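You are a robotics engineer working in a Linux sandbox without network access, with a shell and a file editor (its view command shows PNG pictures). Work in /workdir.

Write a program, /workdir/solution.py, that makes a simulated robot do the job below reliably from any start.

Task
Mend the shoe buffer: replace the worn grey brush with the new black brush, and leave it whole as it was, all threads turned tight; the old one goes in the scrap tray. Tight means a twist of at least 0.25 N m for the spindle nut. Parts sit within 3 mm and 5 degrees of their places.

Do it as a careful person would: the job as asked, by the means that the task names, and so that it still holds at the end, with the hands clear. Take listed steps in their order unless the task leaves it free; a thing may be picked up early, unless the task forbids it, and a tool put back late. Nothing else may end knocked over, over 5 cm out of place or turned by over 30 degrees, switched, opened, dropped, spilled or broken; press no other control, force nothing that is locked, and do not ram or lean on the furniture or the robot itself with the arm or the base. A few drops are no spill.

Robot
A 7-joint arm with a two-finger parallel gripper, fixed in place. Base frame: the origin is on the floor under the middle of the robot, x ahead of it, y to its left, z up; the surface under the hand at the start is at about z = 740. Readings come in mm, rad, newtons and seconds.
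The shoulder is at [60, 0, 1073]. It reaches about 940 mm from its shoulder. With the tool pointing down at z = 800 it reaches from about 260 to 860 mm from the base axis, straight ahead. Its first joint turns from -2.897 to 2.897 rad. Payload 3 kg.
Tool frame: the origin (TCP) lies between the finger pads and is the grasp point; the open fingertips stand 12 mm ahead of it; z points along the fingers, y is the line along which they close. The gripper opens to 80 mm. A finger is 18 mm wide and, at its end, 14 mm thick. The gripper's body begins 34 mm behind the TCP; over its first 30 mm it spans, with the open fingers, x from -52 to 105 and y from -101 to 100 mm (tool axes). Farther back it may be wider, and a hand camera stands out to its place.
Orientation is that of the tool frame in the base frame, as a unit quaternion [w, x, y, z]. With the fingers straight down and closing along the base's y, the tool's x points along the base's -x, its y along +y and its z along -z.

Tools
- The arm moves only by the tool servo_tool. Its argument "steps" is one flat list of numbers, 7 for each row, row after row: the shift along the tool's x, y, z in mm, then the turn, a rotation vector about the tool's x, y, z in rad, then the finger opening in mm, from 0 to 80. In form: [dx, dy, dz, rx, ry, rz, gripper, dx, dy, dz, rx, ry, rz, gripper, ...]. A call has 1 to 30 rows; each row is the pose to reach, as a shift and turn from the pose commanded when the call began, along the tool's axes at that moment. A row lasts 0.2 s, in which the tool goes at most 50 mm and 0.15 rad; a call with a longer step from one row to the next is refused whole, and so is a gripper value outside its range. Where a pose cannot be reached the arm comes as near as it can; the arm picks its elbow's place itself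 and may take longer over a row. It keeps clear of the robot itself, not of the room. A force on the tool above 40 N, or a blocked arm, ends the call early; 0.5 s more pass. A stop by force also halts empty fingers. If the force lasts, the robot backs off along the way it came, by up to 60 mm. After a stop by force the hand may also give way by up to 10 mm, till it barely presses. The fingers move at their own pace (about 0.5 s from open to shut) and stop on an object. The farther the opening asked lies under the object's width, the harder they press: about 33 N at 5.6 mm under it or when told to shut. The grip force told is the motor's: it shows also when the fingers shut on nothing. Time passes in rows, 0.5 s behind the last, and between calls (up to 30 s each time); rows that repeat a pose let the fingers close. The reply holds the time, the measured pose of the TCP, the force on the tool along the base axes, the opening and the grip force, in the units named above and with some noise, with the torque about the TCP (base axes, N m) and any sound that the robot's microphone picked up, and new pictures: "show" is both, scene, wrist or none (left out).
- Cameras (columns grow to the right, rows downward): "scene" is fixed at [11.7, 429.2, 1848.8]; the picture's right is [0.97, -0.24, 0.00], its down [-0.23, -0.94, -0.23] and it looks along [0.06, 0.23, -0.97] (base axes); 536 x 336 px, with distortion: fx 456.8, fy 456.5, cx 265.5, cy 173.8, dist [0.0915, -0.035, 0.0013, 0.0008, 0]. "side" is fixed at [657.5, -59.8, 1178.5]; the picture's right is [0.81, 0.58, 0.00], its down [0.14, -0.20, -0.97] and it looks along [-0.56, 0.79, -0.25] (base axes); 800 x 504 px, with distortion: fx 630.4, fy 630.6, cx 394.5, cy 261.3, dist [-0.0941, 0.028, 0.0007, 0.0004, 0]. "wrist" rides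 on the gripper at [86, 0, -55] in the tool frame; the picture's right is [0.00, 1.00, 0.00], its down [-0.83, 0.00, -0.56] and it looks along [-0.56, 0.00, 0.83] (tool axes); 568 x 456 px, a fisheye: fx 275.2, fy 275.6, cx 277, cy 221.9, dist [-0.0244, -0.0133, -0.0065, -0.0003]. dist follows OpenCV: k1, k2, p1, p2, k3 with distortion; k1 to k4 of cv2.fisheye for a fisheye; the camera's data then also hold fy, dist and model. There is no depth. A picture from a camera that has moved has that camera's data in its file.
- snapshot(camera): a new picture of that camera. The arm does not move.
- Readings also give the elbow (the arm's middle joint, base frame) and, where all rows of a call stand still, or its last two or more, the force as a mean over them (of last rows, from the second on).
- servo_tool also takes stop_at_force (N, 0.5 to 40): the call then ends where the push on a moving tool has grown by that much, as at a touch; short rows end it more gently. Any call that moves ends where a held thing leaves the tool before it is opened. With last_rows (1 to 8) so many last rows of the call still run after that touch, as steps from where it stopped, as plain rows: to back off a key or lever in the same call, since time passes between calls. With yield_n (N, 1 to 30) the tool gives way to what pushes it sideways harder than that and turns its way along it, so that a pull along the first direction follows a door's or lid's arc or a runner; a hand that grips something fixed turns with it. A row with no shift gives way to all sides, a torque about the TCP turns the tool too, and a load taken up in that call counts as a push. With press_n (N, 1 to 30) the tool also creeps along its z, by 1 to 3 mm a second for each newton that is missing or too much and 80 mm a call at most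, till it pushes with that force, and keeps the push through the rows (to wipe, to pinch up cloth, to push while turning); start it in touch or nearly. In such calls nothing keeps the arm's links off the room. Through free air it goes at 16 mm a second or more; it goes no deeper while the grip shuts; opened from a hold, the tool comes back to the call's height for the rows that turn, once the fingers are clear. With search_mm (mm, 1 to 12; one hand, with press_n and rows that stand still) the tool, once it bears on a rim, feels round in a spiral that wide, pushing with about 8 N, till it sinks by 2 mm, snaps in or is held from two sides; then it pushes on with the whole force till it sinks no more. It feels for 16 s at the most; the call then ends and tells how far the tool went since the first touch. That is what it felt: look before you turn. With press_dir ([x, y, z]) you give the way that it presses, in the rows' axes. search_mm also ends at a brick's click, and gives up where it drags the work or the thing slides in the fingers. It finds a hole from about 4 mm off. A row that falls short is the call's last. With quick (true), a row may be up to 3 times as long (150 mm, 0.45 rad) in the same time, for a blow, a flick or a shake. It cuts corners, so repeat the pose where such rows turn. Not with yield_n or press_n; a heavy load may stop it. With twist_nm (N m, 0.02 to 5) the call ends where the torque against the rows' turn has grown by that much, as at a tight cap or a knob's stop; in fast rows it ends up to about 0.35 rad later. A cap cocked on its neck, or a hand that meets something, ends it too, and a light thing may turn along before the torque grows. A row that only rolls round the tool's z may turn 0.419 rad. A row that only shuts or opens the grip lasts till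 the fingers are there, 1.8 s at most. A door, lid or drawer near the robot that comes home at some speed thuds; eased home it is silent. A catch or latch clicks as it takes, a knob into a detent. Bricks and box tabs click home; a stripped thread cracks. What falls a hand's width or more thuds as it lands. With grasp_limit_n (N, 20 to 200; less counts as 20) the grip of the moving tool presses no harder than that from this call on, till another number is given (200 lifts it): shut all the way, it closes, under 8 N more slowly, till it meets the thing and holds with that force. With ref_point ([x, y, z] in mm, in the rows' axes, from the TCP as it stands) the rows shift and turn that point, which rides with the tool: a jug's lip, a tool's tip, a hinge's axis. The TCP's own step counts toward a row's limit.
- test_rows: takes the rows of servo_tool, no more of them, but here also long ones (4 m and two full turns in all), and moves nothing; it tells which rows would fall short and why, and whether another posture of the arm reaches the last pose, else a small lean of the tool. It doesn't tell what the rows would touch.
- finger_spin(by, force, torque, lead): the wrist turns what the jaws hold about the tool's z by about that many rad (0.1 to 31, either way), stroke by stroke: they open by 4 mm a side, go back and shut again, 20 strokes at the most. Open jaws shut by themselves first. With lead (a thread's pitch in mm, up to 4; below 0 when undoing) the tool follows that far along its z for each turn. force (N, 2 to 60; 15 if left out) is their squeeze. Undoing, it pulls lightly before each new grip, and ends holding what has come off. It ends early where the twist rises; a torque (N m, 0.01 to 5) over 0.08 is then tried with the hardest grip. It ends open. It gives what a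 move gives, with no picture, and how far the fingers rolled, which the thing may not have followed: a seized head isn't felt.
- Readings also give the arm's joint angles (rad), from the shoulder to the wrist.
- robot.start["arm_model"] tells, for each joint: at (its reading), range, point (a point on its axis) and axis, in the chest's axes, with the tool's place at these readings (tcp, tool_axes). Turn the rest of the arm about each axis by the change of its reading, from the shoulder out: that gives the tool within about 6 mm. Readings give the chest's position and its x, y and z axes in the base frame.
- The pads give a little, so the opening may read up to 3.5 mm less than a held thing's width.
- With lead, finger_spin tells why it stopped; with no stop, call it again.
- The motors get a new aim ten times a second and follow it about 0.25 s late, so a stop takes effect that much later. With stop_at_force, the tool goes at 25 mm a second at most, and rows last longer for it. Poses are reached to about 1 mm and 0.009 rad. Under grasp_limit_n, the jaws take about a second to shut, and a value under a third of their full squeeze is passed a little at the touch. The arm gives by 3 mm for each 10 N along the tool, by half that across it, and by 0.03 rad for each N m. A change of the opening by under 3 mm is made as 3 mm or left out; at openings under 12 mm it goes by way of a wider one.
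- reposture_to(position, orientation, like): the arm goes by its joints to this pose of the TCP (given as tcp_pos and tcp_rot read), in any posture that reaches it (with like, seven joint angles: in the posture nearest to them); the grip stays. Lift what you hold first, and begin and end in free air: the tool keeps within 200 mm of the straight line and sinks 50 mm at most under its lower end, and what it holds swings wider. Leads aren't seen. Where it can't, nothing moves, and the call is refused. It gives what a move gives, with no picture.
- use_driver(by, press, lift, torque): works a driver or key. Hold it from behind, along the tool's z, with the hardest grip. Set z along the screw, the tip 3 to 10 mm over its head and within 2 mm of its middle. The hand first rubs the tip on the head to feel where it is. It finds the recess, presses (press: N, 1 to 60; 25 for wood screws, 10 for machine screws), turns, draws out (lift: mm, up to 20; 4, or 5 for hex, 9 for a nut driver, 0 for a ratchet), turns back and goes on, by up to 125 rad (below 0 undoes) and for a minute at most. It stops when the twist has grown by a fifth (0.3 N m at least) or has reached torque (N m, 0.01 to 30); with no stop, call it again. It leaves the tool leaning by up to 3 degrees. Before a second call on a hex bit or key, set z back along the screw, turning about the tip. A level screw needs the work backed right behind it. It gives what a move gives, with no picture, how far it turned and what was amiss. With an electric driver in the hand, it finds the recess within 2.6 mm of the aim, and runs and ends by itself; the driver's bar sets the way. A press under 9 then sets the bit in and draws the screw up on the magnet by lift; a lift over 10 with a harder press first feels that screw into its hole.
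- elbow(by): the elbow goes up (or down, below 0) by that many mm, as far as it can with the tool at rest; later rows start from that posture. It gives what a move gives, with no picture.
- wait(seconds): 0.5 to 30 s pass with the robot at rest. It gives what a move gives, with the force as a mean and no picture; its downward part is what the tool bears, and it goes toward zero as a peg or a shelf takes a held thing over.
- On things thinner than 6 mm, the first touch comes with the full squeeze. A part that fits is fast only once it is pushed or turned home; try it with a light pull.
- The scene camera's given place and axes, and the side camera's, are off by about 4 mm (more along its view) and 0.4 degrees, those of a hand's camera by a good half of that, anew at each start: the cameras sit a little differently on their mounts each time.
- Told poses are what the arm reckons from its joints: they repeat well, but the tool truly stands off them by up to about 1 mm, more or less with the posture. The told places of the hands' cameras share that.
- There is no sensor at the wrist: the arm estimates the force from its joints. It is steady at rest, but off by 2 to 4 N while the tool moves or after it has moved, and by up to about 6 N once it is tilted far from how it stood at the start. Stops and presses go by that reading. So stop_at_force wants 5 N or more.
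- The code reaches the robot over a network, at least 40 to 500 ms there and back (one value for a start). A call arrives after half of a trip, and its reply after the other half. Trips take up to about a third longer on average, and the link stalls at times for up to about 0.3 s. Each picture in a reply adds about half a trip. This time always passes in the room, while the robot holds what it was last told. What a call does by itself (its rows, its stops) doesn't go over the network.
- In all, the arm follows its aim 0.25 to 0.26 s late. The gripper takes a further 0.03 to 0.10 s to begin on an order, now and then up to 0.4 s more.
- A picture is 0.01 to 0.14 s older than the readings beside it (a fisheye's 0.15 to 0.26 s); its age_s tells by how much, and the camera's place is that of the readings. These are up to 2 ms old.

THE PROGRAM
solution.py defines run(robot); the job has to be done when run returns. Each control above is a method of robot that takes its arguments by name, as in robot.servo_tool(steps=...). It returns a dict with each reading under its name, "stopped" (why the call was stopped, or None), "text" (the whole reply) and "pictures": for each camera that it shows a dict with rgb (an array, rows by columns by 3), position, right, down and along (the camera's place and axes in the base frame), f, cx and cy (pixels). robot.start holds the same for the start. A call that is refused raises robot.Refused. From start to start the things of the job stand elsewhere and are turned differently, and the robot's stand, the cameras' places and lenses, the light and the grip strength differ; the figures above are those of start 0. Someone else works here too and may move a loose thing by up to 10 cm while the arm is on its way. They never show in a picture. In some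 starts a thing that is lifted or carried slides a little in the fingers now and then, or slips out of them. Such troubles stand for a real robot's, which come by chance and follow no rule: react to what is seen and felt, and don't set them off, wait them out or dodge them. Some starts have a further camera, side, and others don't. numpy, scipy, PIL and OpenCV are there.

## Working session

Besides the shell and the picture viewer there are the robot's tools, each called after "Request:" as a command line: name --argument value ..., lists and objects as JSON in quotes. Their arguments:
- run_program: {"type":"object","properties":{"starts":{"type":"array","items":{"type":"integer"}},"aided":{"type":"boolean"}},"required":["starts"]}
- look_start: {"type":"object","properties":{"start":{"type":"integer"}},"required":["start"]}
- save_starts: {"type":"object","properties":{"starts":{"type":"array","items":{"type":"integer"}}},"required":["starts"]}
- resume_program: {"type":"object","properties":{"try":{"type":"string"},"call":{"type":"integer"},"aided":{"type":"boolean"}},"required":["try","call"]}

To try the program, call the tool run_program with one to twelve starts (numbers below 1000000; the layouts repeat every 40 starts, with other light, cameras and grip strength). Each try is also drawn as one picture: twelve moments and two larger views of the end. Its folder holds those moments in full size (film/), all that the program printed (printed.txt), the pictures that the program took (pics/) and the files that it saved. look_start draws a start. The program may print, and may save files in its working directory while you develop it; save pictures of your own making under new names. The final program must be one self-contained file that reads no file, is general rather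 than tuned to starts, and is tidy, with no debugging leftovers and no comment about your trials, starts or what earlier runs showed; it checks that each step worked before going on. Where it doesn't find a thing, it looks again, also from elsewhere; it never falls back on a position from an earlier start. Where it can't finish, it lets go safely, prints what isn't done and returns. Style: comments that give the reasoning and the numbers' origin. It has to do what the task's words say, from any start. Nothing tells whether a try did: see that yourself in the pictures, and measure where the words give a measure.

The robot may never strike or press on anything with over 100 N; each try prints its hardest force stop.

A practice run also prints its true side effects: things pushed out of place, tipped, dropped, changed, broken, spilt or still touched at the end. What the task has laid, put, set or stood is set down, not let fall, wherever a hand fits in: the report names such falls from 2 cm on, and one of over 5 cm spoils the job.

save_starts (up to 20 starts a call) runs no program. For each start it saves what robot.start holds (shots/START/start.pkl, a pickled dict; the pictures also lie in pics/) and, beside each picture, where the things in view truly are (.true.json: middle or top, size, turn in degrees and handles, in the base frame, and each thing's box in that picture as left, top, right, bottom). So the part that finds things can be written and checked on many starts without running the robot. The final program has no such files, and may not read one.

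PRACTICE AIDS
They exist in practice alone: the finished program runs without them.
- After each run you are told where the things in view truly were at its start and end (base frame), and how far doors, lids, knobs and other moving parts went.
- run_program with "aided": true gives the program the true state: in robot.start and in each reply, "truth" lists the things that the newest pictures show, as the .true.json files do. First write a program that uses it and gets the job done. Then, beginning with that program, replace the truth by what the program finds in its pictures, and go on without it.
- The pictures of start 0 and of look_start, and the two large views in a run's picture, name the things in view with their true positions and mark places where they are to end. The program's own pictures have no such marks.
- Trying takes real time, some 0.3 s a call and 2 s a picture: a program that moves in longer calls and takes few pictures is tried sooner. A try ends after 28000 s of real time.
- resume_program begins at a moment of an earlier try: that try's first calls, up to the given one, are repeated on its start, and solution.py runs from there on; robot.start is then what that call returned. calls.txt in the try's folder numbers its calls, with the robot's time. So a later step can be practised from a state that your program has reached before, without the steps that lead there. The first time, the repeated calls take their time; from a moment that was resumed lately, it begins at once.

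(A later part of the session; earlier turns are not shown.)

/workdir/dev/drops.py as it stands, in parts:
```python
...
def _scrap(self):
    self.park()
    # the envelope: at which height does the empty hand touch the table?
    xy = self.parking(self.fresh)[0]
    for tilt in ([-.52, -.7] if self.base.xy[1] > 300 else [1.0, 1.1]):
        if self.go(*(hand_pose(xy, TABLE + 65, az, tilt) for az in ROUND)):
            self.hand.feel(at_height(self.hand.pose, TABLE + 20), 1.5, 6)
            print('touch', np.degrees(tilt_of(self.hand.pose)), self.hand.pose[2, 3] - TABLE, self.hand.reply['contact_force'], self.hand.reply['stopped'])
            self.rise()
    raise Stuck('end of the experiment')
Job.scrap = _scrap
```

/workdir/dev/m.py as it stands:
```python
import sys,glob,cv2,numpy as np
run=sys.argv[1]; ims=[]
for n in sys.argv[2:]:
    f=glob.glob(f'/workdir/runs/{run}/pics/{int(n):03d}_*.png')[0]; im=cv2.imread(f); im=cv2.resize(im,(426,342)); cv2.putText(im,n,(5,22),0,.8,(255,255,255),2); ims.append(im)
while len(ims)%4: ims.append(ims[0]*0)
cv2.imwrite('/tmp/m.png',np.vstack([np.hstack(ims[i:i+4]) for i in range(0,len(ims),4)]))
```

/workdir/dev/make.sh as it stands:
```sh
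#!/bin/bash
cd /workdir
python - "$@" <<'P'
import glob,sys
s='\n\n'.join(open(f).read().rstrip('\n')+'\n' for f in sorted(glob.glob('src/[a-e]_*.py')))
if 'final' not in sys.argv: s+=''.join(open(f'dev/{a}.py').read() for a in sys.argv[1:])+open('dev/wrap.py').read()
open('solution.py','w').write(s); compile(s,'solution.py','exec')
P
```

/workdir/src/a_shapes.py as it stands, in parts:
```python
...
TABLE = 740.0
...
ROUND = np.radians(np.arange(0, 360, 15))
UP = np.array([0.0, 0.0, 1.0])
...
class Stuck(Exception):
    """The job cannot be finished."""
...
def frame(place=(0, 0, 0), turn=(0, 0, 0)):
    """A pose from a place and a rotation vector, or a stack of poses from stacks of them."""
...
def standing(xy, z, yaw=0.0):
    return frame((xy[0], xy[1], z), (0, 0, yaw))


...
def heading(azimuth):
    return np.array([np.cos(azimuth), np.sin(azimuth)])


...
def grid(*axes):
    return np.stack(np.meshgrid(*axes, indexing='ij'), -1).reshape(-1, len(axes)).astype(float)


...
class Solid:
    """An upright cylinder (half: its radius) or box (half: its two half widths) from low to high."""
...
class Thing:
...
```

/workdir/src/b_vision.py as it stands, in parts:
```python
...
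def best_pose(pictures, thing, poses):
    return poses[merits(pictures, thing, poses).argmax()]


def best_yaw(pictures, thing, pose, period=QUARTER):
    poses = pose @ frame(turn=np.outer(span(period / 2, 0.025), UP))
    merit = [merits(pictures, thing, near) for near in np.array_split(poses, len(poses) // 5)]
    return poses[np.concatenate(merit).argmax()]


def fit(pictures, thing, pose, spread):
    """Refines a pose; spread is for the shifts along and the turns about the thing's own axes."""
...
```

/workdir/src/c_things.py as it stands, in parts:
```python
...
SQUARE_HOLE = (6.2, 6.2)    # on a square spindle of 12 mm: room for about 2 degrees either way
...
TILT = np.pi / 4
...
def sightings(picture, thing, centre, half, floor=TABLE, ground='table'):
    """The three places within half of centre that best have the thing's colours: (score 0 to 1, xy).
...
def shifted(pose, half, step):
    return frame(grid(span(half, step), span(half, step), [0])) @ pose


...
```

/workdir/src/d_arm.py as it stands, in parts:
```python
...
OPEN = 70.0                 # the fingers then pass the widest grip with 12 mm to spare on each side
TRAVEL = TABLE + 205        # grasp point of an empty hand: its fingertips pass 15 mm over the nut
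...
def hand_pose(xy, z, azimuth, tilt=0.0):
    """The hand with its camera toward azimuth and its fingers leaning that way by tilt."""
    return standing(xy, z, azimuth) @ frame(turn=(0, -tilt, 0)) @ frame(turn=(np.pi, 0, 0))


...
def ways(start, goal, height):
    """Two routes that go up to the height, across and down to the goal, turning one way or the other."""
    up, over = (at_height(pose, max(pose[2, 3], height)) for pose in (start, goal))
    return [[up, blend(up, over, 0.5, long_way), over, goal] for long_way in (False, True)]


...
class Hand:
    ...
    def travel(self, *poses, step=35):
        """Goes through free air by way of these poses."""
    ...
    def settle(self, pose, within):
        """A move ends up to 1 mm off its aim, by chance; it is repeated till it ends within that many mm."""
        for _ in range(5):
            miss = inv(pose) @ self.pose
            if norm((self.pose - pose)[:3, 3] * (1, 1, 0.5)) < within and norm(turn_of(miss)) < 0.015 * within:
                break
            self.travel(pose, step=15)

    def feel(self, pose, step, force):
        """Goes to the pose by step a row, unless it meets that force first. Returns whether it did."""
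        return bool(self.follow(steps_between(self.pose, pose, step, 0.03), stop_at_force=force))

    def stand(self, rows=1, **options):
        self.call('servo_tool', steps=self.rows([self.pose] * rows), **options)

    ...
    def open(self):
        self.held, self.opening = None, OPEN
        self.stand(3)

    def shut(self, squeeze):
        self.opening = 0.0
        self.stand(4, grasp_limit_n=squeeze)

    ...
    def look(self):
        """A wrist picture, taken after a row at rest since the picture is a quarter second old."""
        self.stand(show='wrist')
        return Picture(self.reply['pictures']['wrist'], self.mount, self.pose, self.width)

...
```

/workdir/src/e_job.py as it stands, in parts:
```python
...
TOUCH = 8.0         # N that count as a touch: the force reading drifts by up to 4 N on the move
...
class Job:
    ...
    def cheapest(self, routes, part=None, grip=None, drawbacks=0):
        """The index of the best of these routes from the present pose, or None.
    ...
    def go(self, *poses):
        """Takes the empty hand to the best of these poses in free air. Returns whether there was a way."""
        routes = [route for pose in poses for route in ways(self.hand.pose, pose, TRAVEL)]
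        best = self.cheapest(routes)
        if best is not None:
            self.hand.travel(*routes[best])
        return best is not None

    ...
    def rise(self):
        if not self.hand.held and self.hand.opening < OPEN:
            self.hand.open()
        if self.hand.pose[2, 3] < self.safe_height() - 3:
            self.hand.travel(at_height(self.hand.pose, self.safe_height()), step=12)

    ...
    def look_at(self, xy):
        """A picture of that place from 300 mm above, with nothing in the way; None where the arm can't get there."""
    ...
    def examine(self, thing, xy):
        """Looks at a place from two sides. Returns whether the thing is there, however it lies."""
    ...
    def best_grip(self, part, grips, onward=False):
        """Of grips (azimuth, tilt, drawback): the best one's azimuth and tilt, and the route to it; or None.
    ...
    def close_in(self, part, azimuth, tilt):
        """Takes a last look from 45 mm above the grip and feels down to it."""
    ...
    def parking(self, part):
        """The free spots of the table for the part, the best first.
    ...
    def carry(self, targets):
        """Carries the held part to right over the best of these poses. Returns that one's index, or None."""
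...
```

```bash
cd /workdir; cat > dev/flip.py <<'P'

def truth_of(job, part):
    return next((t for t in job.hand.reply.get('truth', []) if t['name'] == part.name), None)
def turn_over(job, part, tilt, z):
    spots = job.parking(replace(job.fresh, pose=None))
    for first in range(0, len(spots), 8):
        targets = [hand_pose(xy, TABLE + z, az, tilt) @ job.grip for xy in spots[first:first + 8] for az in ROUND]
        best = job.carry(targets)
        if best is not None: break
    else: print('no way'); return None
    job.hand.look(); t = truth_of(job, part); print('  turned', t and (t['centre'], t['tilt']), job.hand.width)
    job.hand.feel(targets[best] @ inv(job.grip), 8, TOUCH)
    job.hand.look(); t = truth_of(job, part); print('  down', t and (t['centre'], t['tilt']), job.hand.pose[:3, 3], job.hand.width)
    xy = job.hand.pose[:2, 3]
    job.hand.held = None; job.hand.opening = 80; job.hand.stand(8); job.hand.look(); job.rise()
    job.look_at(xy); t = truth_of(job, part); print('  lies', t and (t['centre'], t['tilt']))
    return t
def experiment(job):
    h = job.hand
    job.worn.place = 'tray'; job.worn.pose = standing(job.tray.xy, 744)
    for part, r, mid in ((job.stack[2], 44, 21), (job.fresh, 50, 27)):
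      try:
        print(part.name); keep = part.tilt; part.tilt = TILT
        plan = job.best_grip(part, grid(ROUND, [TILT], [0])); h.travel(*plan[2][:3]); job.close_in(part, *plan[:2]); h.shut(200)
        job.grip = inv(h.pose) @ part.pose; h.held = part; part.place = 'hand'; job.rise()
        t = turn_over(job, part, -1.3, 105)
        xy = np.array(t['centre'][:2]); part.pose, part.place = standing(xy, TABLE), 'astray'
        try: job.examine(replace(part), xy)
        except Exception as e: print(repr(e))
        if t['tilt'] < 150: continue
        d = np.sqrt(r * r - 37.5 ** 2) + 15
        holds = [hand_pose(xy - d * heading(a), TABLE + mid + 2, a, TILT) for a in ROUND]
        routes = [w for hold in holds for w in ways(h.pose, hold, TRAVEL)]
        best = job.cheapest(routes, part); route = routes[best]
        h.opening = 80; h.travel(*route[:3]); h.travel(frame(45 * UP) @ route[3]); h.look(); h.feel(route[3], 3, TOUCH); h.settle(route[3], 1); h.look()
        h.shut(200); h.look(); t = truth_of(job, part); print('  shut', h.width, t and (t['centre'], t['tilt']))
        if h.width < 40: job.rise(); continue
        job.grip = inv(h.pose) @ standing(xy, TABLE + part.height) @ frame(turn=(np.pi, 0, 0)); h.held = part; part.place = 'hand'
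        h.travel(frame(30 * UP) @ h.pose, step=8); h.look(); t = truth_of(job, part); print('  lifted', h.width, t and (t['centre'], t['tilt']))
        job.rise()
        t = turn_over(job, part, -1.25, 95)
        part.pose, part.place = standing(t['centre'][:2], TABLE), 'table'
      except Setback as e: print('Setback', e); job.rise()
    raise Stuck('end of the experiment')
P
python dev/mkresume.py 027_start20 103 flip
```

```text
(no output)
```

Request:
resume_program --try "027_start20" --call 103 --aided true

```text
start 20: the program ran to its end; ended at 469 s after 15 calls; force stops 0; side effects: none; picture: runs/028_start20/film.png
truly, at the start (base frame, mm): black brush middle [800.0, -50.0, 759.0], turned -11.0 degrees; polishing disc middle [690.0, 180.0, 871.0], turned -90.0 degrees; clamp plate middle [690.0, 180.0, 891.0], turned -90.0 degrees; spindle nut middle [690.0, 180.0, 905.0], turned -90.0 degrees; worn grey brush middle [690.0, 180.0, 821.0], turned -90.0 degrees; scrap top [615.0, -10.0, 744.0], turned -90.0 degrees; scrap tray middle [615.0, -10.0, 752.0], turned -90.0 degrees
truly, at the end (base frame, mm): 
polishing disc
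  turned ([498.0, 494.0, 975.0], 118) 29.4
  down ([496.0, 495.0, 853.0], 119) [510.1 481.8 844.2] 29.3
  lies None
Traceback (most recent call last):
  File "solution.py", line 1588, in run
    _run(Proxy())
    ~~~~^^^^^^^^^
  File "solution.py", line 1482, in run
    experiment(job)
    ~~~~~~~~~~^^^^^
  File "solution.py", line 1512, in experiment
    xy = np.array(t['centre'][:2]); part.pose, part.place = standing(xy, TABLE), 'astray'
                  ~^^^^^^^^^^
TypeError: 'NoneType' object is not subscriptable
```

```bash
cd /workdir; cat runs/028_start20/trace.txt | cut -c1-200 | head -24; ls runs/028_start20/pics; python dev/m.py 028_start20 $(ls runs/028_start20/pics/*wrist.png | tail -4 | xargs -n1 basename | cut -c1-3)
```

```text
       plan 48 feasible 22 best 0.14 0.2s
  1 426.8 experiment.travel [538.2 422.7 967.5] az -30 t 44.7 F [-0.1 -0.6 -2. ] w 70.0 |  
  2 429.9 experiment.close_in.travel [538.9 421.9 819.3] az -30 t 45.0 F [-1.2  1.8 -1.8] w 70.0 |  
  3 430.9 experiment.close_in.relocate.look.look [539.  421.8 819.5] az -30 t 45.0 F [-0.6  1.4 -2.4] w 70.0 |  
       locate polishing disc [540.  420.4 740.4] lean 0.1 share 0.99 err [0.  0.4 0.4] yaw -0.5 true tilt 0
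  4 435.4 experiment.close_in.feel [538.  421.8 775.3] az -30 t 45.0 F [-2.4  1.  -3.7] w 70.0 |  
  5 437.4 experiment.shut [538.  421.7 775.2] az -30 t 45.0 F [-2.1  1.2 -3.1] w 29.5 |  
  6 441.6 experiment.rise.travel [537.7 421.2 966.8] az -30 t 45.0 F [ 2.2  1.  -3.7] w 29.4 |  
       plan 384 feasible 44 best 0.27 1.0s
  7 447.3 experiment.turn_over.carry.travel [511.5 480.6 967.5] az -45 t -74.5 F [-0.9  0.5  0. ] w 29.4 |  
  8 448.4 experiment.turn_over.look [511.4 480.7 967.4] az -45 t -74.4 F [-0.8  0.5  0.3] w 29.4 |  
  9 454.5 experiment.turn_over.feel [510.  481.8 843.9] az -45 t -74.6 F [0.9 0.8 5.6] w 29.3 |  
 10 455.5 experiment.turn_over.look [510.1 481.8 844.2] az -45 t -74.6 F [0.9 0.6 5.9] w 29.3 |  
 11 458.5 experiment.turn_over [510.1 481.8 844.2] az -45 t -74.6 F [0.9 0.6 6.1] w 79.8 |  
 12 459.6 experiment.turn_over.look [510.1 481.8 844.2] az -45 t -74.6 F [1.  0.7 6.5] w 79.8 |  
 13 462.6 experiment.turn_over.rise.travel [509.4 481.9 945.2] az -45 t -74.6 F [-2.1  2.9  3. ] w 79.8 |  
       plan 2 feasible 1 best 0.35 0.1s
 14 467.3 experiment.turn_over.look_at.go.travel [ 441.9  407.7 1059.7] az -133 t -0.3 F [0.2 0.5 2.3] w 79.8 |  
 15 468.5 experiment.turn_over.look_at.look.look [ 441.9  407.7 1059.6] az -133 t -0.3 F [0.2 0.6 2.4] w 79.8 |  
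Traceback (most recent call last):
  File "solution.py", line 1588, in run
    _run(Proxy())
    ~~~~^^^^^^^^^
  File "solution.py", line 1482, in run
125_wrist.json
125_wrist.png
129_wrist.json
129_wrist.png
134_wrist.json
134_wrist.png
137_wrist.json
137_wrist.png
139_wrist.json
139_wrist.png
142_wrist.json
142_wrist.png
```

View /tmp/m.png

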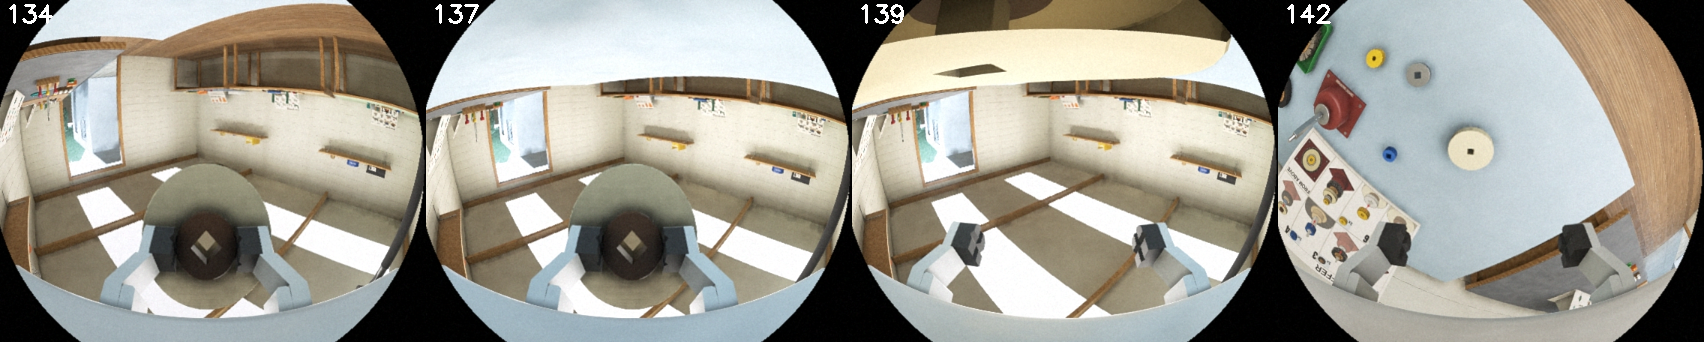

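```bash
cd /workdir; python - <<'P'
s=open('dev/flip.py').read()
s=s.replace("""    job.look_at(xy); t = truth_of(job, part); print('  lies', t and (t['centre'], t['tilt']))
    return t
""","""    p = job.look_at(xy); t = truth_of(job, part); print('  lies', t and (t['centre'], t['tilt']))
    if t is None:
        belly = Thing('belly', (Solid((part.radius,), 12, part.height, 't'),), ((part.rings[1][0], 30, 42, part.height),), SQUARE_HOLE)
        c = sightings(p, belly, xy, 200)[0]; print('  belly', c)
        job.go(*(hand_pose(c[1], TRAVEL, a) for a in ROUND)); p = job.hand.look()
        pose = standing(c[1], TABLE)
        for reach, step in ((12, 1.5), (3, 0.75)): pose = best_yaw([p], belly, best_pose([p], belly, shifted(pose, reach, step)))
        pose, share = fit([p], belly, pose, (2, 2, .5, .003, .003, .1)); print('  belly', pose[:3, 3], share)
        t = dict(centre=pose[:3, 3], tilt=180)
    return t
""")
s=s.replace("turn_over(job, part, -1.3, 105)","turn_over(job, part, -1.3, 108)")
open('dev/flip.py','w').write(s)
P
python dev/mkresume.py 027_start20 103 flip
```

```text
(no output)
```

Request:
resume_program --try "027_start20" --call 103 --aided true

```text
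start 20: the program ran to its end; ended at 550 s after 41 calls; force stops 0; side effects: none; picture: runs/029_start20/film.png
truly, at the start (base frame, mm): black brush middle [800.0, -50.0, 759.0], turned -11.0 degrees; polishing disc middle [690.0, 180.0, 871.0], turned -90.0 degrees; clamp plate middle [690.0, 180.0, 891.0], turned -90.0 degrees; spindle nut middle [690.0, 180.0, 905.0], turned -90.0 degrees; worn grey brush middle [690.0, 180.0, 821.0], turned -90.0 degrees; scrap top [615.0, -10.0, 744.0], turned -90.0 degrees; scrap tray middle [615.0, -10.0, 752.0], turned -90.0 degrees
truly, at the end (base frame, mm): black brush middle [423.0, 509.0, 759.0], turned -143.0 degrees; spindle spacer middle [690.0, 361.0, 748.0], turned -62.0 degrees; polishing disc middle [562.0, 577.0, 784.0], turned 45.0 degrees; clamp plate middle [510.0, 301.0, 745.0], turned -135.0 degrees; spindle nut middle [539.0, 210.0, 749.0], turned -16.0 degrees; worn grey brush middle [617.0, -9.0, 763.0], turned -104.0 degrees; scrap top [615.0, -10.0, 744.0], turned -90.0 degrees
polishing disc
  turned ([498.0, 493.0, 973.0], 119) 29.4
  down ([497.0, 493.0, 855.0], 119) [509.8 480.7 847.9] 29.4
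  lies ([562.0, 577.0, 784.0], 90)
black brush
  turned ([495.0, 434.0, 982.0], 120) 35.1
  down ([497.0, 435.0, 857.0], 120) [510.7 420.8 847.9] 35.1
  lies ([423.0, 509.0, 759.0], 0)
Stopped end of the experiment
```

```bash
cd /workdir; sed -i 's/turn_over(job, part, -1.3, 108)/turn_over(job, part, -1.75, 135) or turn_over(job, part, -1.55, 125)/' dev/flip.py; python dev/mkresume.py 027_start20 103 flip
```

```text
(no output)
```

Request:
resume_program --try "027_start20" --call 103 --aided true

```text
start 20: the program ran to its end; ended at 544 s after 41 calls; force stops 0; side effects: none; picture: runs/030_start20/film.png
truly, at the start (base frame, mm): black brush middle [800.0, -50.0, 759.0], turned -11.0 degrees; polishing disc middle [690.0, 180.0, 871.0], turned -90.0 degrees; clamp plate middle [690.0, 180.0, 891.0], turned -90.0 degrees; spindle nut middle [690.0, 180.0, 905.0], turned -90.0 degrees; worn grey brush middle [690.0, 180.0, 821.0], turned -90.0 degrees; scrap top [615.0, -10.0, 744.0], turned -90.0 degrees; scrap tray middle [615.0, -10.0, 752.0], turned -90.0 degrees
truly, at the end (base frame, mm): black brush middle [628.0, -122.0, 771.0], turned -29.0 degrees; spindle spacer middle [690.0, 361.0, 748.0], turned -62.0 degrees; polishing disc middle [463.0, 548.0, 755.0], turned -88.0 degrees; clamp plate middle [510.0, 301.0, 745.0], turned -135.0 degrees; spindle nut middle [539.0, 210.0, 749.0], turned -16.0 degrees; worn grey brush middle [617.0, -8.0, 763.0], turned -105.0 degrees; scrap top [615.0, -8.0, 744.0], turned -90.0 degrees; scrap tray middle [615.0, -8.0, 752.0], turned -90.0 degrees
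polishing disc
  turned ([504.0, 492.0, 981.0], 145) 29.4
  down ([504.0, 493.0, 890.0], 145) [510.4 481.2 874.7] 29.4
  lies ([463.0, 548.0, 755.0], 0)
black brush
  turned ([604.0, -194.0, 990.0], 145) 35.1
  down ([604.0, -195.0, 892.0], 145) [ 600.4 -209.7  875.4] 35.1
  lies ([628.0, -122.0, 771.0], 15)
Stopped end of the experiment
```

```bash
cd /workdir; python - <<'P'
s=open('dev/flip.py').read()
a=s.index("def experiment(job):")
s=s[:a]+'''def belly_of(job, part, xy):
    p = job.look_at(xy)
    belly = Thing('belly', (Solid((part.radius,), 12, part.height, 't'),), ((part.rings[1][0], 30, 42, part.height),), SQUARE_HOLE)
    c = sightings(p, belly, xy, 200)[0]; print('  belly', c)
    job.go(*(hand_pose(c[1], TRAVEL, a) for a in ROUND)); p = job.hand.look()
    pose = standing(c[1], TABLE)
    for reach, step in ((12, 1.5), (3, 0.75)): pose = best_yaw([p], belly, best_pose([p], belly, shifted(pose, reach, step)))
    pose, share = fit([p], belly, pose, (2, 2, .5, .003, .003, .1)); print('  belly', pose[:3, 3], share)
    return pose[:2, 3]
def chord(job, part, xy, r, mid, tilt=TILT, end=(-1.25, 100)):
    h = job.hand
    part.pose, part.place = standing(xy, TABLE), 'astray'
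    d = np.sqrt(r * r - 37.5 ** 2) + 9 * np.cos(tilt) + 12 * np.sin(tilt)
    holds = [hand_pose(xy - d * heading(a), TABLE + mid + 2, a, tilt) for a in ROUND]
    routes = [w for hold in holds for w in ways(h.pose, hold, TRAVEL)]
    best = job.cheapest(routes, part); route = routes[best]
    h.opening = 80; h.travel(*route[:3]); h.travel(frame(45 * UP) @ route[3]); h.look(); h.feel(route[3], 3, TOUCH); h.settle(route[3], 1); h.look()
    h.shut(200); h.look(); t = truth_of(job, part); print('  shut', h.width, t and (t['centre'], t['tilt']))
    if h.width < 40: job.rise(); return
    job.grip = inv(h.pose) @ standing(xy, TABLE + part.height) @ frame(turn=(np.pi, 0, 0)); h.held = part; part.place = 'hand'
    h.travel(frame(30 * UP) @ h.pose, step=8); h.look(); t = truth_of(job, part); print('  lifted', h.width, t and (t['centre'], t['tilt']))
    job.rise(); h.look()
    t = turn_over(job, part, *end)
def experiment(job):
    job.hand.held = None; job.hand.opening = OPEN
    job.worn.place = 'tray'; job.worn.pose = standing(job.tray.xy, 744)
    part = job.stack[2]; part.place = 'astray'
    chord(job, part, belly_of(job, part, np.array([520., 470])), 44, 21)
    raise Stuck('end of the experiment')
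'''
open('dev/flip2.py','w').write(s)
P
cat runs/028_start20/calls.txt | tail -3; python dev/mkresume.py 028_start20 15 flip2
```

```text
116 462.6 s servo_tool
117 467.3 s servo_tool
118 468.5 s servo_tool
```

```bash
cd /workdir; ls; ls dev; cat dev/make.sh; wc -l src/*.py; cat dev/mkresume.py
```

```text
dev
fallback_026.py
old
pics
runs
shots
solution.py
src
src_before_tidy
start0
view
_resume.py
astray.py
astray_data.py
base.py
cam.py
data.py
drops.py
e1.py
e2.py
e3.py
e4.py
e5.py
e6.py
e7.py
e8.py
e9.py
flip.py
flip2.py
grips.py
held.py
ik.py
lib0.py
look1.py
m.py
make.sh
mkresume.py
mont.py
parks.py
parks2.py
probe.py
rings.py
slips.py
squash.py
sub.py
t1.py
t2.py
t3.py
t4.py
t5.py
t6.py
t7.py
t8.py
tray.py
why.py
wrap.py
x1.py
#!/bin/bash
cd /workdir
python - "$@" <<'P'
import glob,sys
s='\n\n'.join(open(f).read().rstrip('\n')+'\n' for f in sorted(glob.glob('src/[a-e]_*.py')))
if 'final' not in sys.argv: s+=''.join(open(f'dev/{a}.py').read() for a in sys.argv[1:])+open('dev/wrap.py').read()
open('solution.py','w').write(s); compile(s,'solution.py','exec')
P
  185 src/a_shapes.py
  191 src/b_vision.py
  242 src/c_things.py
  282 src/d_arm.py
  559 src/e_job.py
 1459 total
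# usage: mkresume.py RUN CALL [experiment]  -> solution.py that goes on from that call
import sys,base64,os; sys.path.insert(0,'/workdir/dev')
from base import *
R=Run(sys.argv[1]); n=int(sys.argv[2])
if os.path.exists(R.dir+'/state.pkl'): st=pickle.load(open(R.dir+'/state.pkl','rb'))
else:
    job=rebuild(R,n); st=dict(start={k:R.start[k] for k in ('arm_model','chest position')},leaflet=job.fixtures[-1].pose,spots=job.spots)
st['j']=R.log[n+1][2] if n+1 in R.log else R.log[n][2]
code=f'''
# ======== dev: resume
import base64, pickle
_st = pickle.loads(base64.b64decode({base64.b64encode(pickle.dumps(st))!r}))
pickle.dump(_st, open('state.pkl', 'wb'))
def restore(robot):
    class R:
        start = {{**robot.start, **_st['start']}}; Refused = robot.Refused
        def __getattr__(s, name): return getattr(robot, name)
    job = Job(R()); j = _st['j']
    job.hand.mount, job.base.pose, job.grip, job.spots = j['mount'], j['base'], j['grip'], _st['spots']
    job.fixtures = [*ROBOT, Thing('leaflet', (Solid((215, 159), -150, 8),), pose=_st['leaflet'])]
    for t in (*job.parts, job.tray):
        t.pose, t.place = j['poses'][t.name]
        if t.name == j['held']: job.hand.held = t; job.hand.opening = 0.0
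    return job
def experiment(job): pass
def run(robot):
    job = restore(robot)
    try:
        experiment(job)
        job.work(None); print('Done')
    except Stuck as reason: print('Stopped', reason)
    job.withdraw()
'''
if len(sys.argv)>3: code+=open(f'/workdir/dev/{sys.argv[3]}.py').read()
open('/workdir/dev/_resume.py','w').write(code); os.system('/workdir/dev/make.sh _resume')
```

```bash
cd /workdir; cat src/e_job.py
```

```text
# ---------------------------------------------------------------- the job

TOUCH = 8.0         # N that count as a touch: the force reading drifts by up to 4 N on the move
MOVED = 130.0       # how far round its last place a thing is looked for: it may be moved by 100 mm
TIGHT = 0.5         # N m: twice what the task asks, since the torque reading drifts by some tenths of that


class Job:
    def __init__(self, robot):
        self.hand, self.arm = Hand(robot), Arm(robot.start)
        self.stack = make_stack()
        self.nut, self.spacer = self.stack[0], self.stack[-1]
        self.worn, self.fresh = make_brush('worn grey brush', 'grey'), make_brush('black brush', 'black')
        self.parts = (*self.stack, self.worn, self.fresh)
        self.tray = make_tray()
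        self.base = Thing('base', BASE, place='spindle')
        self.fixtures = []
        self.spots = None       # places on the bare table
        self.grip = None        # the held part's pose in the tool frame
        self.tight = False

    # ------------------------------------------------ getting about

    def obstacles(self, but=None):
        return [thing for thing in (*self.fixtures, self.base, self.tray, *self.parts)
                if thing is not but and thing.pose is not None and thing.place != 'hand']

    def cheapest(self, routes, part=None, grip=None, drawbacks=0):
        """The index of the best of these routes from the present pose, or None.

        part is the one that the hand goes for, or carries with the grip given.
        """
        balls = np.r_[FINGERS, BODY]
        if grip is not None:
            rim = apply(grip, loop((part.radius,), part.height)[0][::4])
            balls = np.r_[balls, np.c_[rim, np.zeros(len(rim))]]
        costs = drawbacks + self.arm.costs(self.hand.joints, [[self.hand.pose] + route for route in routes],
                                           balls, self.obstacles(part))
        return costs.argmin() if np.isfinite(costs.min()) else None

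    def go(self, *poses):
        """Takes the empty hand to the best of these poses in free air. Returns whether there was a way."""
        routes = [route for pose in poses for route in ways(self.hand.pose, pose, TRAVEL)]
        best = self.cheapest(routes)
        if best is not None:
            self.hand.travel(*routes[best])
        return best is not None

    def safe_height(self):
        """Where the hand and what it holds are over everything."""
        if not self.hand.held:
            return TRAVEL
        return max(TRAVEL, CARRY + self.hand.pose[2, 3] - self.hand.held.lowest(self.hand.pose @ self.grip))

    def rise(self):
        if not self.hand.held and self.hand.opening < OPEN:
            self.hand.open()
        if self.hand.pose[2, 3] < self.safe_height() - 3:
            self.hand.travel(at_height(self.hand.pose, self.safe_height()), step=12)

    def go_home(self, direction):
        """To a plain posture with the elbow up, in front of and over everything in that direction."""
        home, posture = home_pose(direction)
        if self.hand.pose[2, 3] < home[2, 3] - 20:
            # A change of posture swings wide, so the hand first gets higher than the leaflet.
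            level = hand_pose(home[:2, 3], home[2, 3], azimuth_of(self.hand.pose), tilt_of(self.hand.pose))
            with suppress(Setback):
                self.hand.travel(at_height(self.hand.pose, max(self.hand.pose[2, 3], TABLE + 250)), level)
        try:
            self.hand.reposture(home, posture)
        except Setback:
            if self.hand.pose[0, 3] > 0:
                raise
            self.round_the_mast()
            self.hand.reposture(home, posture)

    def round_the_mast(self):
        """Frees a forearm that is behind the camera mast: on under its head, and then over the robot's shoulder."""
        for _ in range(5):
            behind = SHOULDER + 480 * heading(bearing(self.hand.pose[:2, 3]) + 0.3)
            self.hand.travel(hand_pose(behind, TABLE + 400, azimuth_of(self.hand.pose) + 0.3))
            with suppress(Setback):
                return self.hand.reposture(*home_pose(-1.2, TABLE + 460))

    # ------------------------------------------------ looking

    def lookouts(self, direction):
        """Pictures of the whole table, from the wrist and from above, with the arm in different places."""
        for turn in (0, -0.7, 0.7):
            self.go_home(direction + turn)
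            yield self.hand.look()
            yield self.hand.look_from_above()

    def look(self):
        """A wrist picture; loose things that it shows in a new place are noted there."""
        picture = self.hand.look()
        for thing in self.obstacles():
            loose = thing.place == 'table' and thing.rings
            if loose and coverage(picture, 'table', thing.pose, thing.rings[-1]) > 0.25:
                pose = locate(picture, thing, thing.xy, MOVED)
                thing.pose = thing.pose if pose is None else pose
        return picture

    def look_at(self, xy):
        """A picture of that place from 300 mm above, with nothing in the way; None where the arm can't get there."""
        direction = bearing(xy)
        reach = np.clip(norm(xy - SHOULDER) - 100, 400, 700)
        pose = hand_pose(SHOULDER + reach * heading(direction), TABLE + 320, direction + np.pi)
        if not self.go(pose):
            self.go_home(direction)
            if not self.go(pose):
                return None
        return self.look()

    def find_buffer(self, scene):
        """A picture of the buffer from above, and its place to about 10 mm."""
        for picture in chain([scene], self.lookouts(0.5)):
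            for score, xy in sightings(picture, WHOLE_BUFFER, SHOULDER, 900, ground=None):
                if score < 0.35:
                    break
                self.go_home(bearing(xy))
                overview = self.look_at(xy)
                if overview:
                    score, xy = sightings(overview, WHOLE_BUFFER, xy, MOVED, ground=None)[0]
                    if score > 0.45:
                        return overview, xy
        raise Stuck('the buffer was not found')

    def survey(self, scene):
        """Measures the buffer and the wrist camera, and finds the leaflet, the free table and the loose things."""
        overview, xy = self.find_buffer(scene)
        away = bearing(xy)
        # The wrist can turn from a quarter turn one way to half a turn the other way of facing the robot.
        round_trip = [hand_pose(xy, TRAVEL, away + quarters * QUARTER) for quarters in (1, 2, 3, 4)]
        pictures = [overview]
        for pose in round_trip:
            self.hand.travel(pose)
            pictures.append(self.hand.look())
        buffer, self.hand.mount, share = calibrate(pictures, standing(xy, TABLE))
        if share < 0.74:
            raise Setback('the buffer could not be measured')
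        pictures = [scene] + [picture.remounted(self.hand.mount) for picture in pictures]
        if buffer[:2, 1] @ heading(away) < 0:
            buffer = buffer @ frame(turn=np.pi * UP)
        self.base.pose = buffer
        for part in (*self.stack, self.worn):
            part.pose, part.place = buffer @ frame(part.seat * UP), 'spindle'
        self.fixtures = [*ROBOT, locate_leaflet(pictures, buffer)]
        self.spots = bare_spots(pictures, self.base.xy)
        for thing in (self.fresh, self.tray):
            poses = (locate(picture, thing, self.base.xy, 450) for picture in pictures[1:])
            thing.pose = next((pose for pose in poses if pose is not None), None)
            thing.place = 'lost' if thing.pose is None else 'table'

    def likely_places(self, thing):
        """Where a lost thing may be: the nearby sightings of its colours, the places where it would not
        show against the table, and then the sightings all over the table."""
        def sighted(picture, centre, half):
            return [xy for score, xy in sightings(picture, thing, centre, half) if score > 0.45]

        if thing.pose is not None:
            picture = self.look_at(thing.xy)
            if picture:
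                yield from sighted(picture, thing.xy, 300)
            yield from (thing.xy, self.base.xy, self.tray.xy)
        for picture in self.lookouts(bearing(self.base.xy)):
            yield from sighted(picture, self.base.xy, 700)

    def search(self, thing):
        tried = []
        for xy in self.likely_places(thing):
            if all(norm(xy - other) > 30 for other in tried):
                tried.append(xy)
                if self.examine(thing, xy):
                    return
        raise Setback(f'the {thing.name} was not found')

    def examine(self, thing, xy):
        """Looks at a place from two sides. Returns whether the thing is there, however it lies."""
        def stands(short):
            # The camera is 86 mm to the side of the fingers, so a quarter turn moves it by 120 mm.
            return [hand_pose(xy + short * heading(azimuth), TRAVEL + 20, azimuth) for azimuth in ROUND
                    if all(norm(xy + (short + 86) * heading(azimuth) - other.pose[:2, 3]) > 112 for other in pictures)]

        pictures = []
        for _ in range(2):
            # Where an upright hand can't get over the place, it stops short of it.
            if not any(self.go(*stands(short)) for short in (0, 100, 200)):
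                return False
            pictures.append(self.look())
        if thing is self.tray:
            pose = locate(pictures[1], thing, xy, 60)
        else:
            pose = locate_astray(pictures, thing, xy, self.base.pose)
        if pose is None:
            return False
        thing.pose, thing.place = pose, 'astray'
        if norm(thing.middle(pose)[:2] - self.base.xy) < 8:
            thing.place = 'spindle'
        elif lean_of(pose) < 0.08 and pose[2, 3] < TABLE + 2.5:
            thing.place = 'table'
        elif thing is self.worn and in_tray(self.tray.pose, pose):
            thing.place = 'tray'
        return True

    def relocate(self, part):
        """Looks at a part that the hand is over, and notes its pose."""
        picture = self.look()
        if part.place == 'table':
            pose = locate(picture, part, part.xy, MOVED)
        elif part.place == 'spindle' and lean_of(part.pose) < 0.04:
            height = None if part is self.nut else (part.pose - self.base.pose)[2, 3]
            pose = locate_on_spindle(picture, part, self.base.pose, height)
        else:
            pose, share = fit([picture], part, part.pose, (1, 1, 1, 0.02, 0.02, 0.1))
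            pose = pose if share > 0.5 else None
        if pose is None:
            part.place = 'lost'
            raise Setback(f'the {part.name} is not where it was')
        part.pose = pose

    def measure_grip(self):
        """Sees how the held part lies in the fingers. Returns whether it could."""
        picture = self.look()
        pose = locate_held(picture, self.hand.held, self.hand.pose @ self.grip)
        if pose is not None:
            self.grip = inv(self.hand.pose) @ pose
        return pose is not None

    # ------------------------------------------------ taking

    def seats(self, part):
        """The poses that a part may have in its seat: four for a square hole, any for the nut."""
        turns = ROUND[::2] if part is self.nut else ROUND[::6]
        return self.base.pose @ frame(part.seat * UP, np.outer(turns, UP))

    def best_grip(self, part, grips, onward=False):
        """Of grips (azimuth, tilt, drawback): the best one's azimuth and tilt, and the route to it; or None.

        With onward, the arm must also have a way from there to the part's seat.
        """
        choices, grip = [], None
        for azimuth, tilt, drawback in grips:
            hold = grip_pose(part, azimuth, tilt)
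            height = max(TRAVEL, CARRY + hold[2, 3] - part.lowest(part.pose))
            sequels = [[]]
            if onward:
                grip = inv(hold) @ part.pose
                sequels = [way for seat in self.seats(part) for way in ways(hold, seat @ inv(grip), height)]
            choices += [(azimuth, tilt, route + sequel, drawback)
                        for route in ways(self.hand.pose, hold, height) for sequel in sequels]
        if not choices:
            return None
        *_, routes, drawbacks = zip(*choices)
        best = self.cheapest(routes, part, grip, np.array(drawbacks))
        return None if best is None else choices[best][:3]

    def plan_grip(self, part, goal):
        """The grip that serves the goal best, as best_grip gives it."""
        axis = part.pose[:3, 2]
        azimuths = ROUND + np.arctan2(axis[1], axis[0])
        if part.place == 'spindle' or (goal == 'spindle' and lean_of(part.pose) < 0.1):
            # A leaning hand has few ways to stand at the spindle, so its grip must suit one of them.
            plan = self.best_grip(part, grid(azimuths, [part.tilt], [0]), onward=goal == 'spindle' and part.tilt > 0)
            if plan or part.place == 'spindle':
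                return plan
        # Any other grip can still take the part to a better place, and should set it as upright as can be.
        grips = []
        for azimuth, tilt in grid(azimuths, TILTS):
            in_hand = axis @ hand_pose((0, 0), 0, azimuth, tilt)[:3, :3]
            # The pads must lie flat on its round side, and can get at a hub only from the hub's side.
            if abs(in_hand[1]) < 0.1 and (in_hand[2] < -0.5 or not part.ledge):
                righting = righting_tilt(in_hand)
                grips.append((azimuth, tilt, abs(tilt) + 20 * abs(righting - np.clip(righting, TILTS[0], TILTS[-1]))))
        return self.best_grip(part, grips)

    def approach(self, part, goal):
        """Brings the open hand round the part, unless the part turns out to be elsewhere."""
        plan = self.plan_grip(part, goal)
        if plan is None:
            self.go_home(bearing(part.xy))
            plan = self.plan_grip(part, goal)
        if plan is None:
            raise Stuck(f'the arm has no way to grip the {part.name}')
        azimuth, tilt, route = plan
        planned = part.pose
        self.hand.travel(*route[:3])
        self.relocate(part)
        if norm((part.pose - planned)[:3, 3]) > 15:
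            raise Setback(f'the {part.name} has been moved')
        self.close_in(part, azimuth, tilt)

    def close_in(self, part, azimuth, tilt):
        """Takes a last look from 45 mm above the grip and feels down to it."""
        expected = part.pose
        above = frame(45 * UP) @ grip_pose(part, azimuth, tilt)
        if self.hand.pose[2, 3] > above[2, 3] + 5:
            self.hand.settle(at_height(above, self.hand.pose[2, 3]), 1.5)
        self.hand.travel(above, step=15)
        self.relocate(part)
        if norm((part.pose - expected)[:2, 3]) > 8:
            raise Setback(f'the {part.name} has been moved')
        hold = grip_pose(part, azimuth, tilt)
        if self.hand.feel(hold, 3, TOUCH) and self.hand.pose[2, 3] > hold[2, 3] + 5:
            part.place = 'lost'
            raise Setback(f'the fingers met something over the {part.name}')
        self.hand.settle(hold, 1.0)

    def take(self, part, goal):
        self.approach(part, goal)
        if part is self.nut and part.place == 'spindle':
            self.unscrew()
        else:
            self.hand.shut(part.squeeze)
        if not GRIPS[0] < self.hand.width < GRIPS[1]:
            part.place = 'lost'
            raise Setback(f'the fingers shut to {self.hand.width} mm, which is not the {part.name}')
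        self.grip = inv(self.hand.pose) @ part.pose
        self.hand.held, part.place = part, 'hand'
        self.rise()

    def unscrew(self):
        """Turns the nut till it is off its thread and held. It has 6 turns, and a call makes 2 to 3."""
        self.tight = False
        for _ in range(7):
            grip = inv(self.hand.pose) @ self.nut.pose
            if 'come off' in self.hand.spin(by=-31, force=30, torque=1.5, lead=-PITCH):
                self.nut.pose = self.hand.pose @ grip
                self.hand.shut(self.nut.squeeze)
                return
            # A call leaves the hand a little off the axis and the wrist at its end, so the grip is planned anew.
            self.rise()
            self.approach(self.nut, 'table')
        raise Setback('the spindle nut does not come off')

    # ------------------------------------------------ putting

    def parking(self, part):
        """The free spots of the table for the part, the best first.

        The fingers need 45 mm beside it. A leaning hand is low for 100 mm round them, so that much is
        better left round the things that need one, and round the tray. A part that slips may roll, so
        short ways and the table's middle are better; the spacer rolls most easily and has the first choice.
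        """
        reach = norm(self.spots - SHOULDER, axis=1)
        free = (reach > 540) & (reach < 760) if part.tilt else (reach > 400) & (reach < 720)
        free &= bearing(self.spots.T) < 2.0     # farther round, the mast is in the arm's way
        edges = ConvexHull(self.spots).equations
        inland = -(self.spots @ edges[:, :2].T + edges[:, 2]).max(1)
        drawback = norm(self.spots - self.base.xy, axis=1) + 2 * np.maximum(150 - inland, 0)
        things = self.obstacles(part)
        if part is not self.spacer and self.spacer.place == self.worn.place == 'spindle':
            things += [replace(self.spacer, pose=standing(xy, TABLE)) for xy in self.parking(self.spacer)[:1]]
        for thing in things:
            gap = thing.distance(np.c_[self.spots, np.full(len(self.spots), TABLE + 2)]) - part.radius
            free &= gap > 45
            if part.tilt or thing.tilt or thing is self.tray:
                drawback += 3 * np.maximum(100 - gap, 0)
        return self.spots[free][np.argsort(drawback[free])]

    def carry(self, targets):
        """Carries the held part to right over the best of these poses. Returns that one's index, or None."""
        routes = [route for target in targets
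                  for route in ways(self.hand.pose, target @ inv(self.grip), self.safe_height())]
        best = self.cheapest(routes, self.hand.held, self.grip)
        if best is None:
            return None
        self.hand.travel(*routes[best][:3])
        return best // 2

    def lay(self, places, floor, azimuths):
        """Sets the held part down at the best of these places. Returns whether it could."""
        part = self.hand.held
        spots = np.array([standing(xy, floor, azimuth) for xy in places for azimuth in azimuths])
        targets = spots @ resting_pose(part, self.grip)
        best = self.carry(targets)
        if best is None:
            return False
        self.hand.travel(frame(45 * UP) @ targets[best] @ inv(self.grip), step=20)
        self.measure_grip()     # it may have slid on the way
        target = spots[best] @ resting_pose(part, self.grip)
        self.hand.feel(frame(-UP) @ target @ inv(self.grip), 3, TOUCH)
        if part.lowest(self.hand.pose @ self.grip) > floor + 7:
            self.spots = self.spots[norm(self.spots - target[:2, 3], axis=1) > 60]      # something is in the way
        else:
            self.hand.open()
            # One that could not be turned upright in one grip tips over from here, and must be looked for.
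            part.pose = standing(target[:2, 3], floor, yaw_of(target))
            part.place = 'table' if lean_of(target) < 0.3 else 'lost'
        self.rise()
        return not self.hand.held

    def park(self):
        """Sets the held part on the table and sees that it stands there."""
        part = self.hand.held
        spots = self.parking(part)
        if not any(self.lay(spots[first:first + 4], TABLE, ROUND[::2]) for first in range(0, len(spots), 4)):
            raise Setback(f'there is no way to put the {part.name} down')
        if part.place == 'table':
            self.relocate(part)

    def scrap(self):
        """Lays the held brush in the middle of the tray and sees that it lies there."""
        if self.lay([self.tray.xy], TABLE + TRAY_FLOOR, ROUND):
            picture = self.hand.look()
            tray = locate(picture, self.tray, self.tray.xy, MOVED)
            brush = locate(picture, self.worn, self.worn.xy, MOVED, TABLE + TRAY_FLOOR, None)
            if tray is not None and brush is not None and in_tray(tray, brush):
                self.tray.pose, self.worn.pose, self.worn.place = tray, brush, 'tray'
                return
            self.worn.place = 'lost'
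        self.tray.place = 'lost'        # it may have been moved while the brush hid it
        raise Setback('the worn brush did not get into the tray')

    def sits_well(self, part):
        """Whether the held part lies so that the hand's body will pass the spindle, and is still well held."""
        meant = inv(grip_pose(replace(part, pose=np.eye(4)), 0, part.tilt))
        slide = (part.middle(self.grip) - part.middle(meant)) @ meant[:3, :3]
        return norm(slide[:2]) < 3 and -7 < slide[2] < 3 and self.grip[:3, 2] @ meant[:3, 2] > np.cos(0.1)

    def slide_on(self, seat):
        """Lowers the held part from just over the stud. Returns whether it got down to the seat."""
        part, hold = self.hand.held, seat @ inv(self.grip)
        # The nut rests on the thread's start, about half way up the stud.
        end = STUD_TOP - 4 if part is self.nut else part.seat + 4

        def foot():
            return part.seat + (self.hand.pose - hold)[2, 3]

        line = frame((STUD_TOP + 4 - part.seat) * UP) @ hold
        self.hand.settle(line, 0.5)
        for _ in range(3):
            # Slowly past the stud's tip and the square's shoulder, where it may catch.
            for height, step in ((max(SQUARE_TOP - 6, part.seat), 2), (part.seat - 1, 3)):
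                lower = at_height(line, hold[2, 3] + height - part.seat)
                if foot() > height + 1 and self.hand.feel(lower, step, TOUCH):
                    break
            if foot() < end:
                return True
            caught = foot()
            self.hand.press_down(TOUCH, search_mm=3)
            if foot() > caught - 4:
                return False
            line = self.hand.pose
        return foot() < end

    def mount(self):
        """Puts the held part on the spindle. Returns whether its grip and the arm allowed that."""
        part = self.hand.held
        best = self.carry(self.seats(part)) if self.sits_well(part) else None
        if best is None:
            return False
        seat = self.seats(part)[best]
        # The hole takes 3 degrees either way; more than that is made up by trying to both sides.
        for twist in (0, 0, 0.04, -0.04):
            if not (self.measure_grip() and self.sits_well(part)):
                return False
            if self.slide_on(seat @ frame(turn=twist * UP)):
                break
            self.rise()
        else:
            return False
        part.pose, part.place = self.hand.pose @ self.grip if part is self.nut else seat, 'spindle'
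        if part is self.nut:
            self.tighten()
        else:
            self.hand.open()
            self.rise()
            self.relocate(part)
        return True

    def tighten(self):
        """Runs the nut down its thread till the torque is reached, and sees that it lies on the plate."""
        self.hand.held = None
        for _ in range(7):
            self.tight = 'torque asked for' in self.hand.spin(by=31, force=20, torque=TIGHT, lead=PITCH)
            self.rise()
            if self.tight:
                return self.relocate(self.nut)
            self.approach(self.nut, 'spindle')
        raise Setback('the spindle nut does not get tight')

    # ------------------------------------------------ the order of work

    def seated(self, part):
        return (part.place == 'spindle' and abs((part.pose - self.base.pose)[2, 3] - part.seat) < 2.5
                and (part is not self.nut or self.tight))

    def moves(self):
        """The moves that are still to be made, in their order: (part, goal)."""
        moves = []
        if self.worn.place == 'spindle':
            moves += [(part, 'table') for part in self.stack if part.place != 'table']
        if self.worn.place != 'tray':
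            moves.append((self.worn, 'tray'))
        return moves + [(part, 'spindle') for part in dropwhile(self.seated, (self.fresh, *self.stack[::-1]))]

    def move(self, part, goal):
        self.take(part, goal)
        seen = self.measure_grip()
        if goal == 'table':
            self.park()
        elif seen and goal == 'tray':
            self.scrap()
        elif not (seen and self.mount()):
            raise Setback(f'the {part.name} needs another grip')

    def step(self, scene):
        """Does the next thing. Since it starts from where the parts are, it is also the way out of a setback."""
        self.rise()
        lost = [thing for thing in (self.tray, *self.parts) if thing.place == 'lost']
        if self.spots is None:
            self.survey(scene)
        elif self.hand.held:
            self.park()
        elif lost:
            self.search(lost[0])
        else:
            self.move(*self.moves()[0])

    def work(self, scene):
        setbacks, afresh = [], False
        while self.moves():
            try:
                if afresh:
                    afresh = False
                    self.rise()
                    self.go_home(bearing(self.hand.pose[:2, 3]))
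                self.step(scene)
            except Setback as setback:
                print(f'Setback: {setback}')
                afresh = str(setback) in setbacks[-2:]      # what fails twice is tried from another posture
                setbacks.append(str(setback))
                if len(setbacks) > 25 or setbacks.count(str(setback)) > 5:
                    raise Stuck('too much went wrong') from setback

    def withdraw(self):
        """Puts down what is still held, if need be right where the hand is, and takes the hand well clear."""
        for last_try in (False, False, True):
            with suppress(Setback):
                if self.hand.held and last_try:
                    self.hand.feel(at_height(self.hand.pose, TABLE), 5, TOUCH)
                    self.hand.open()
                self.rise()
                if self.hand.held:
                    self.park()
                self.hand.travel(at_height(self.hand.pose, max(self.hand.pose[2, 3], TABLE + 280)))
                return


def run(robot):
    job = Job(robot)
    try:
        job.work(Picture(robot.start['pictures']['scene']))
        print('Done: the black brush is on, the nut is tight and the worn brush is in the tray.')
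    except Stuck as reason:
        left = ', '.join(f'{part.name} to the {goal}' for part, goal in job.moves())
        print(f'Stopped, since {reason}. Not done: {left}, and tightening the nut.')
    job.withdraw()
```

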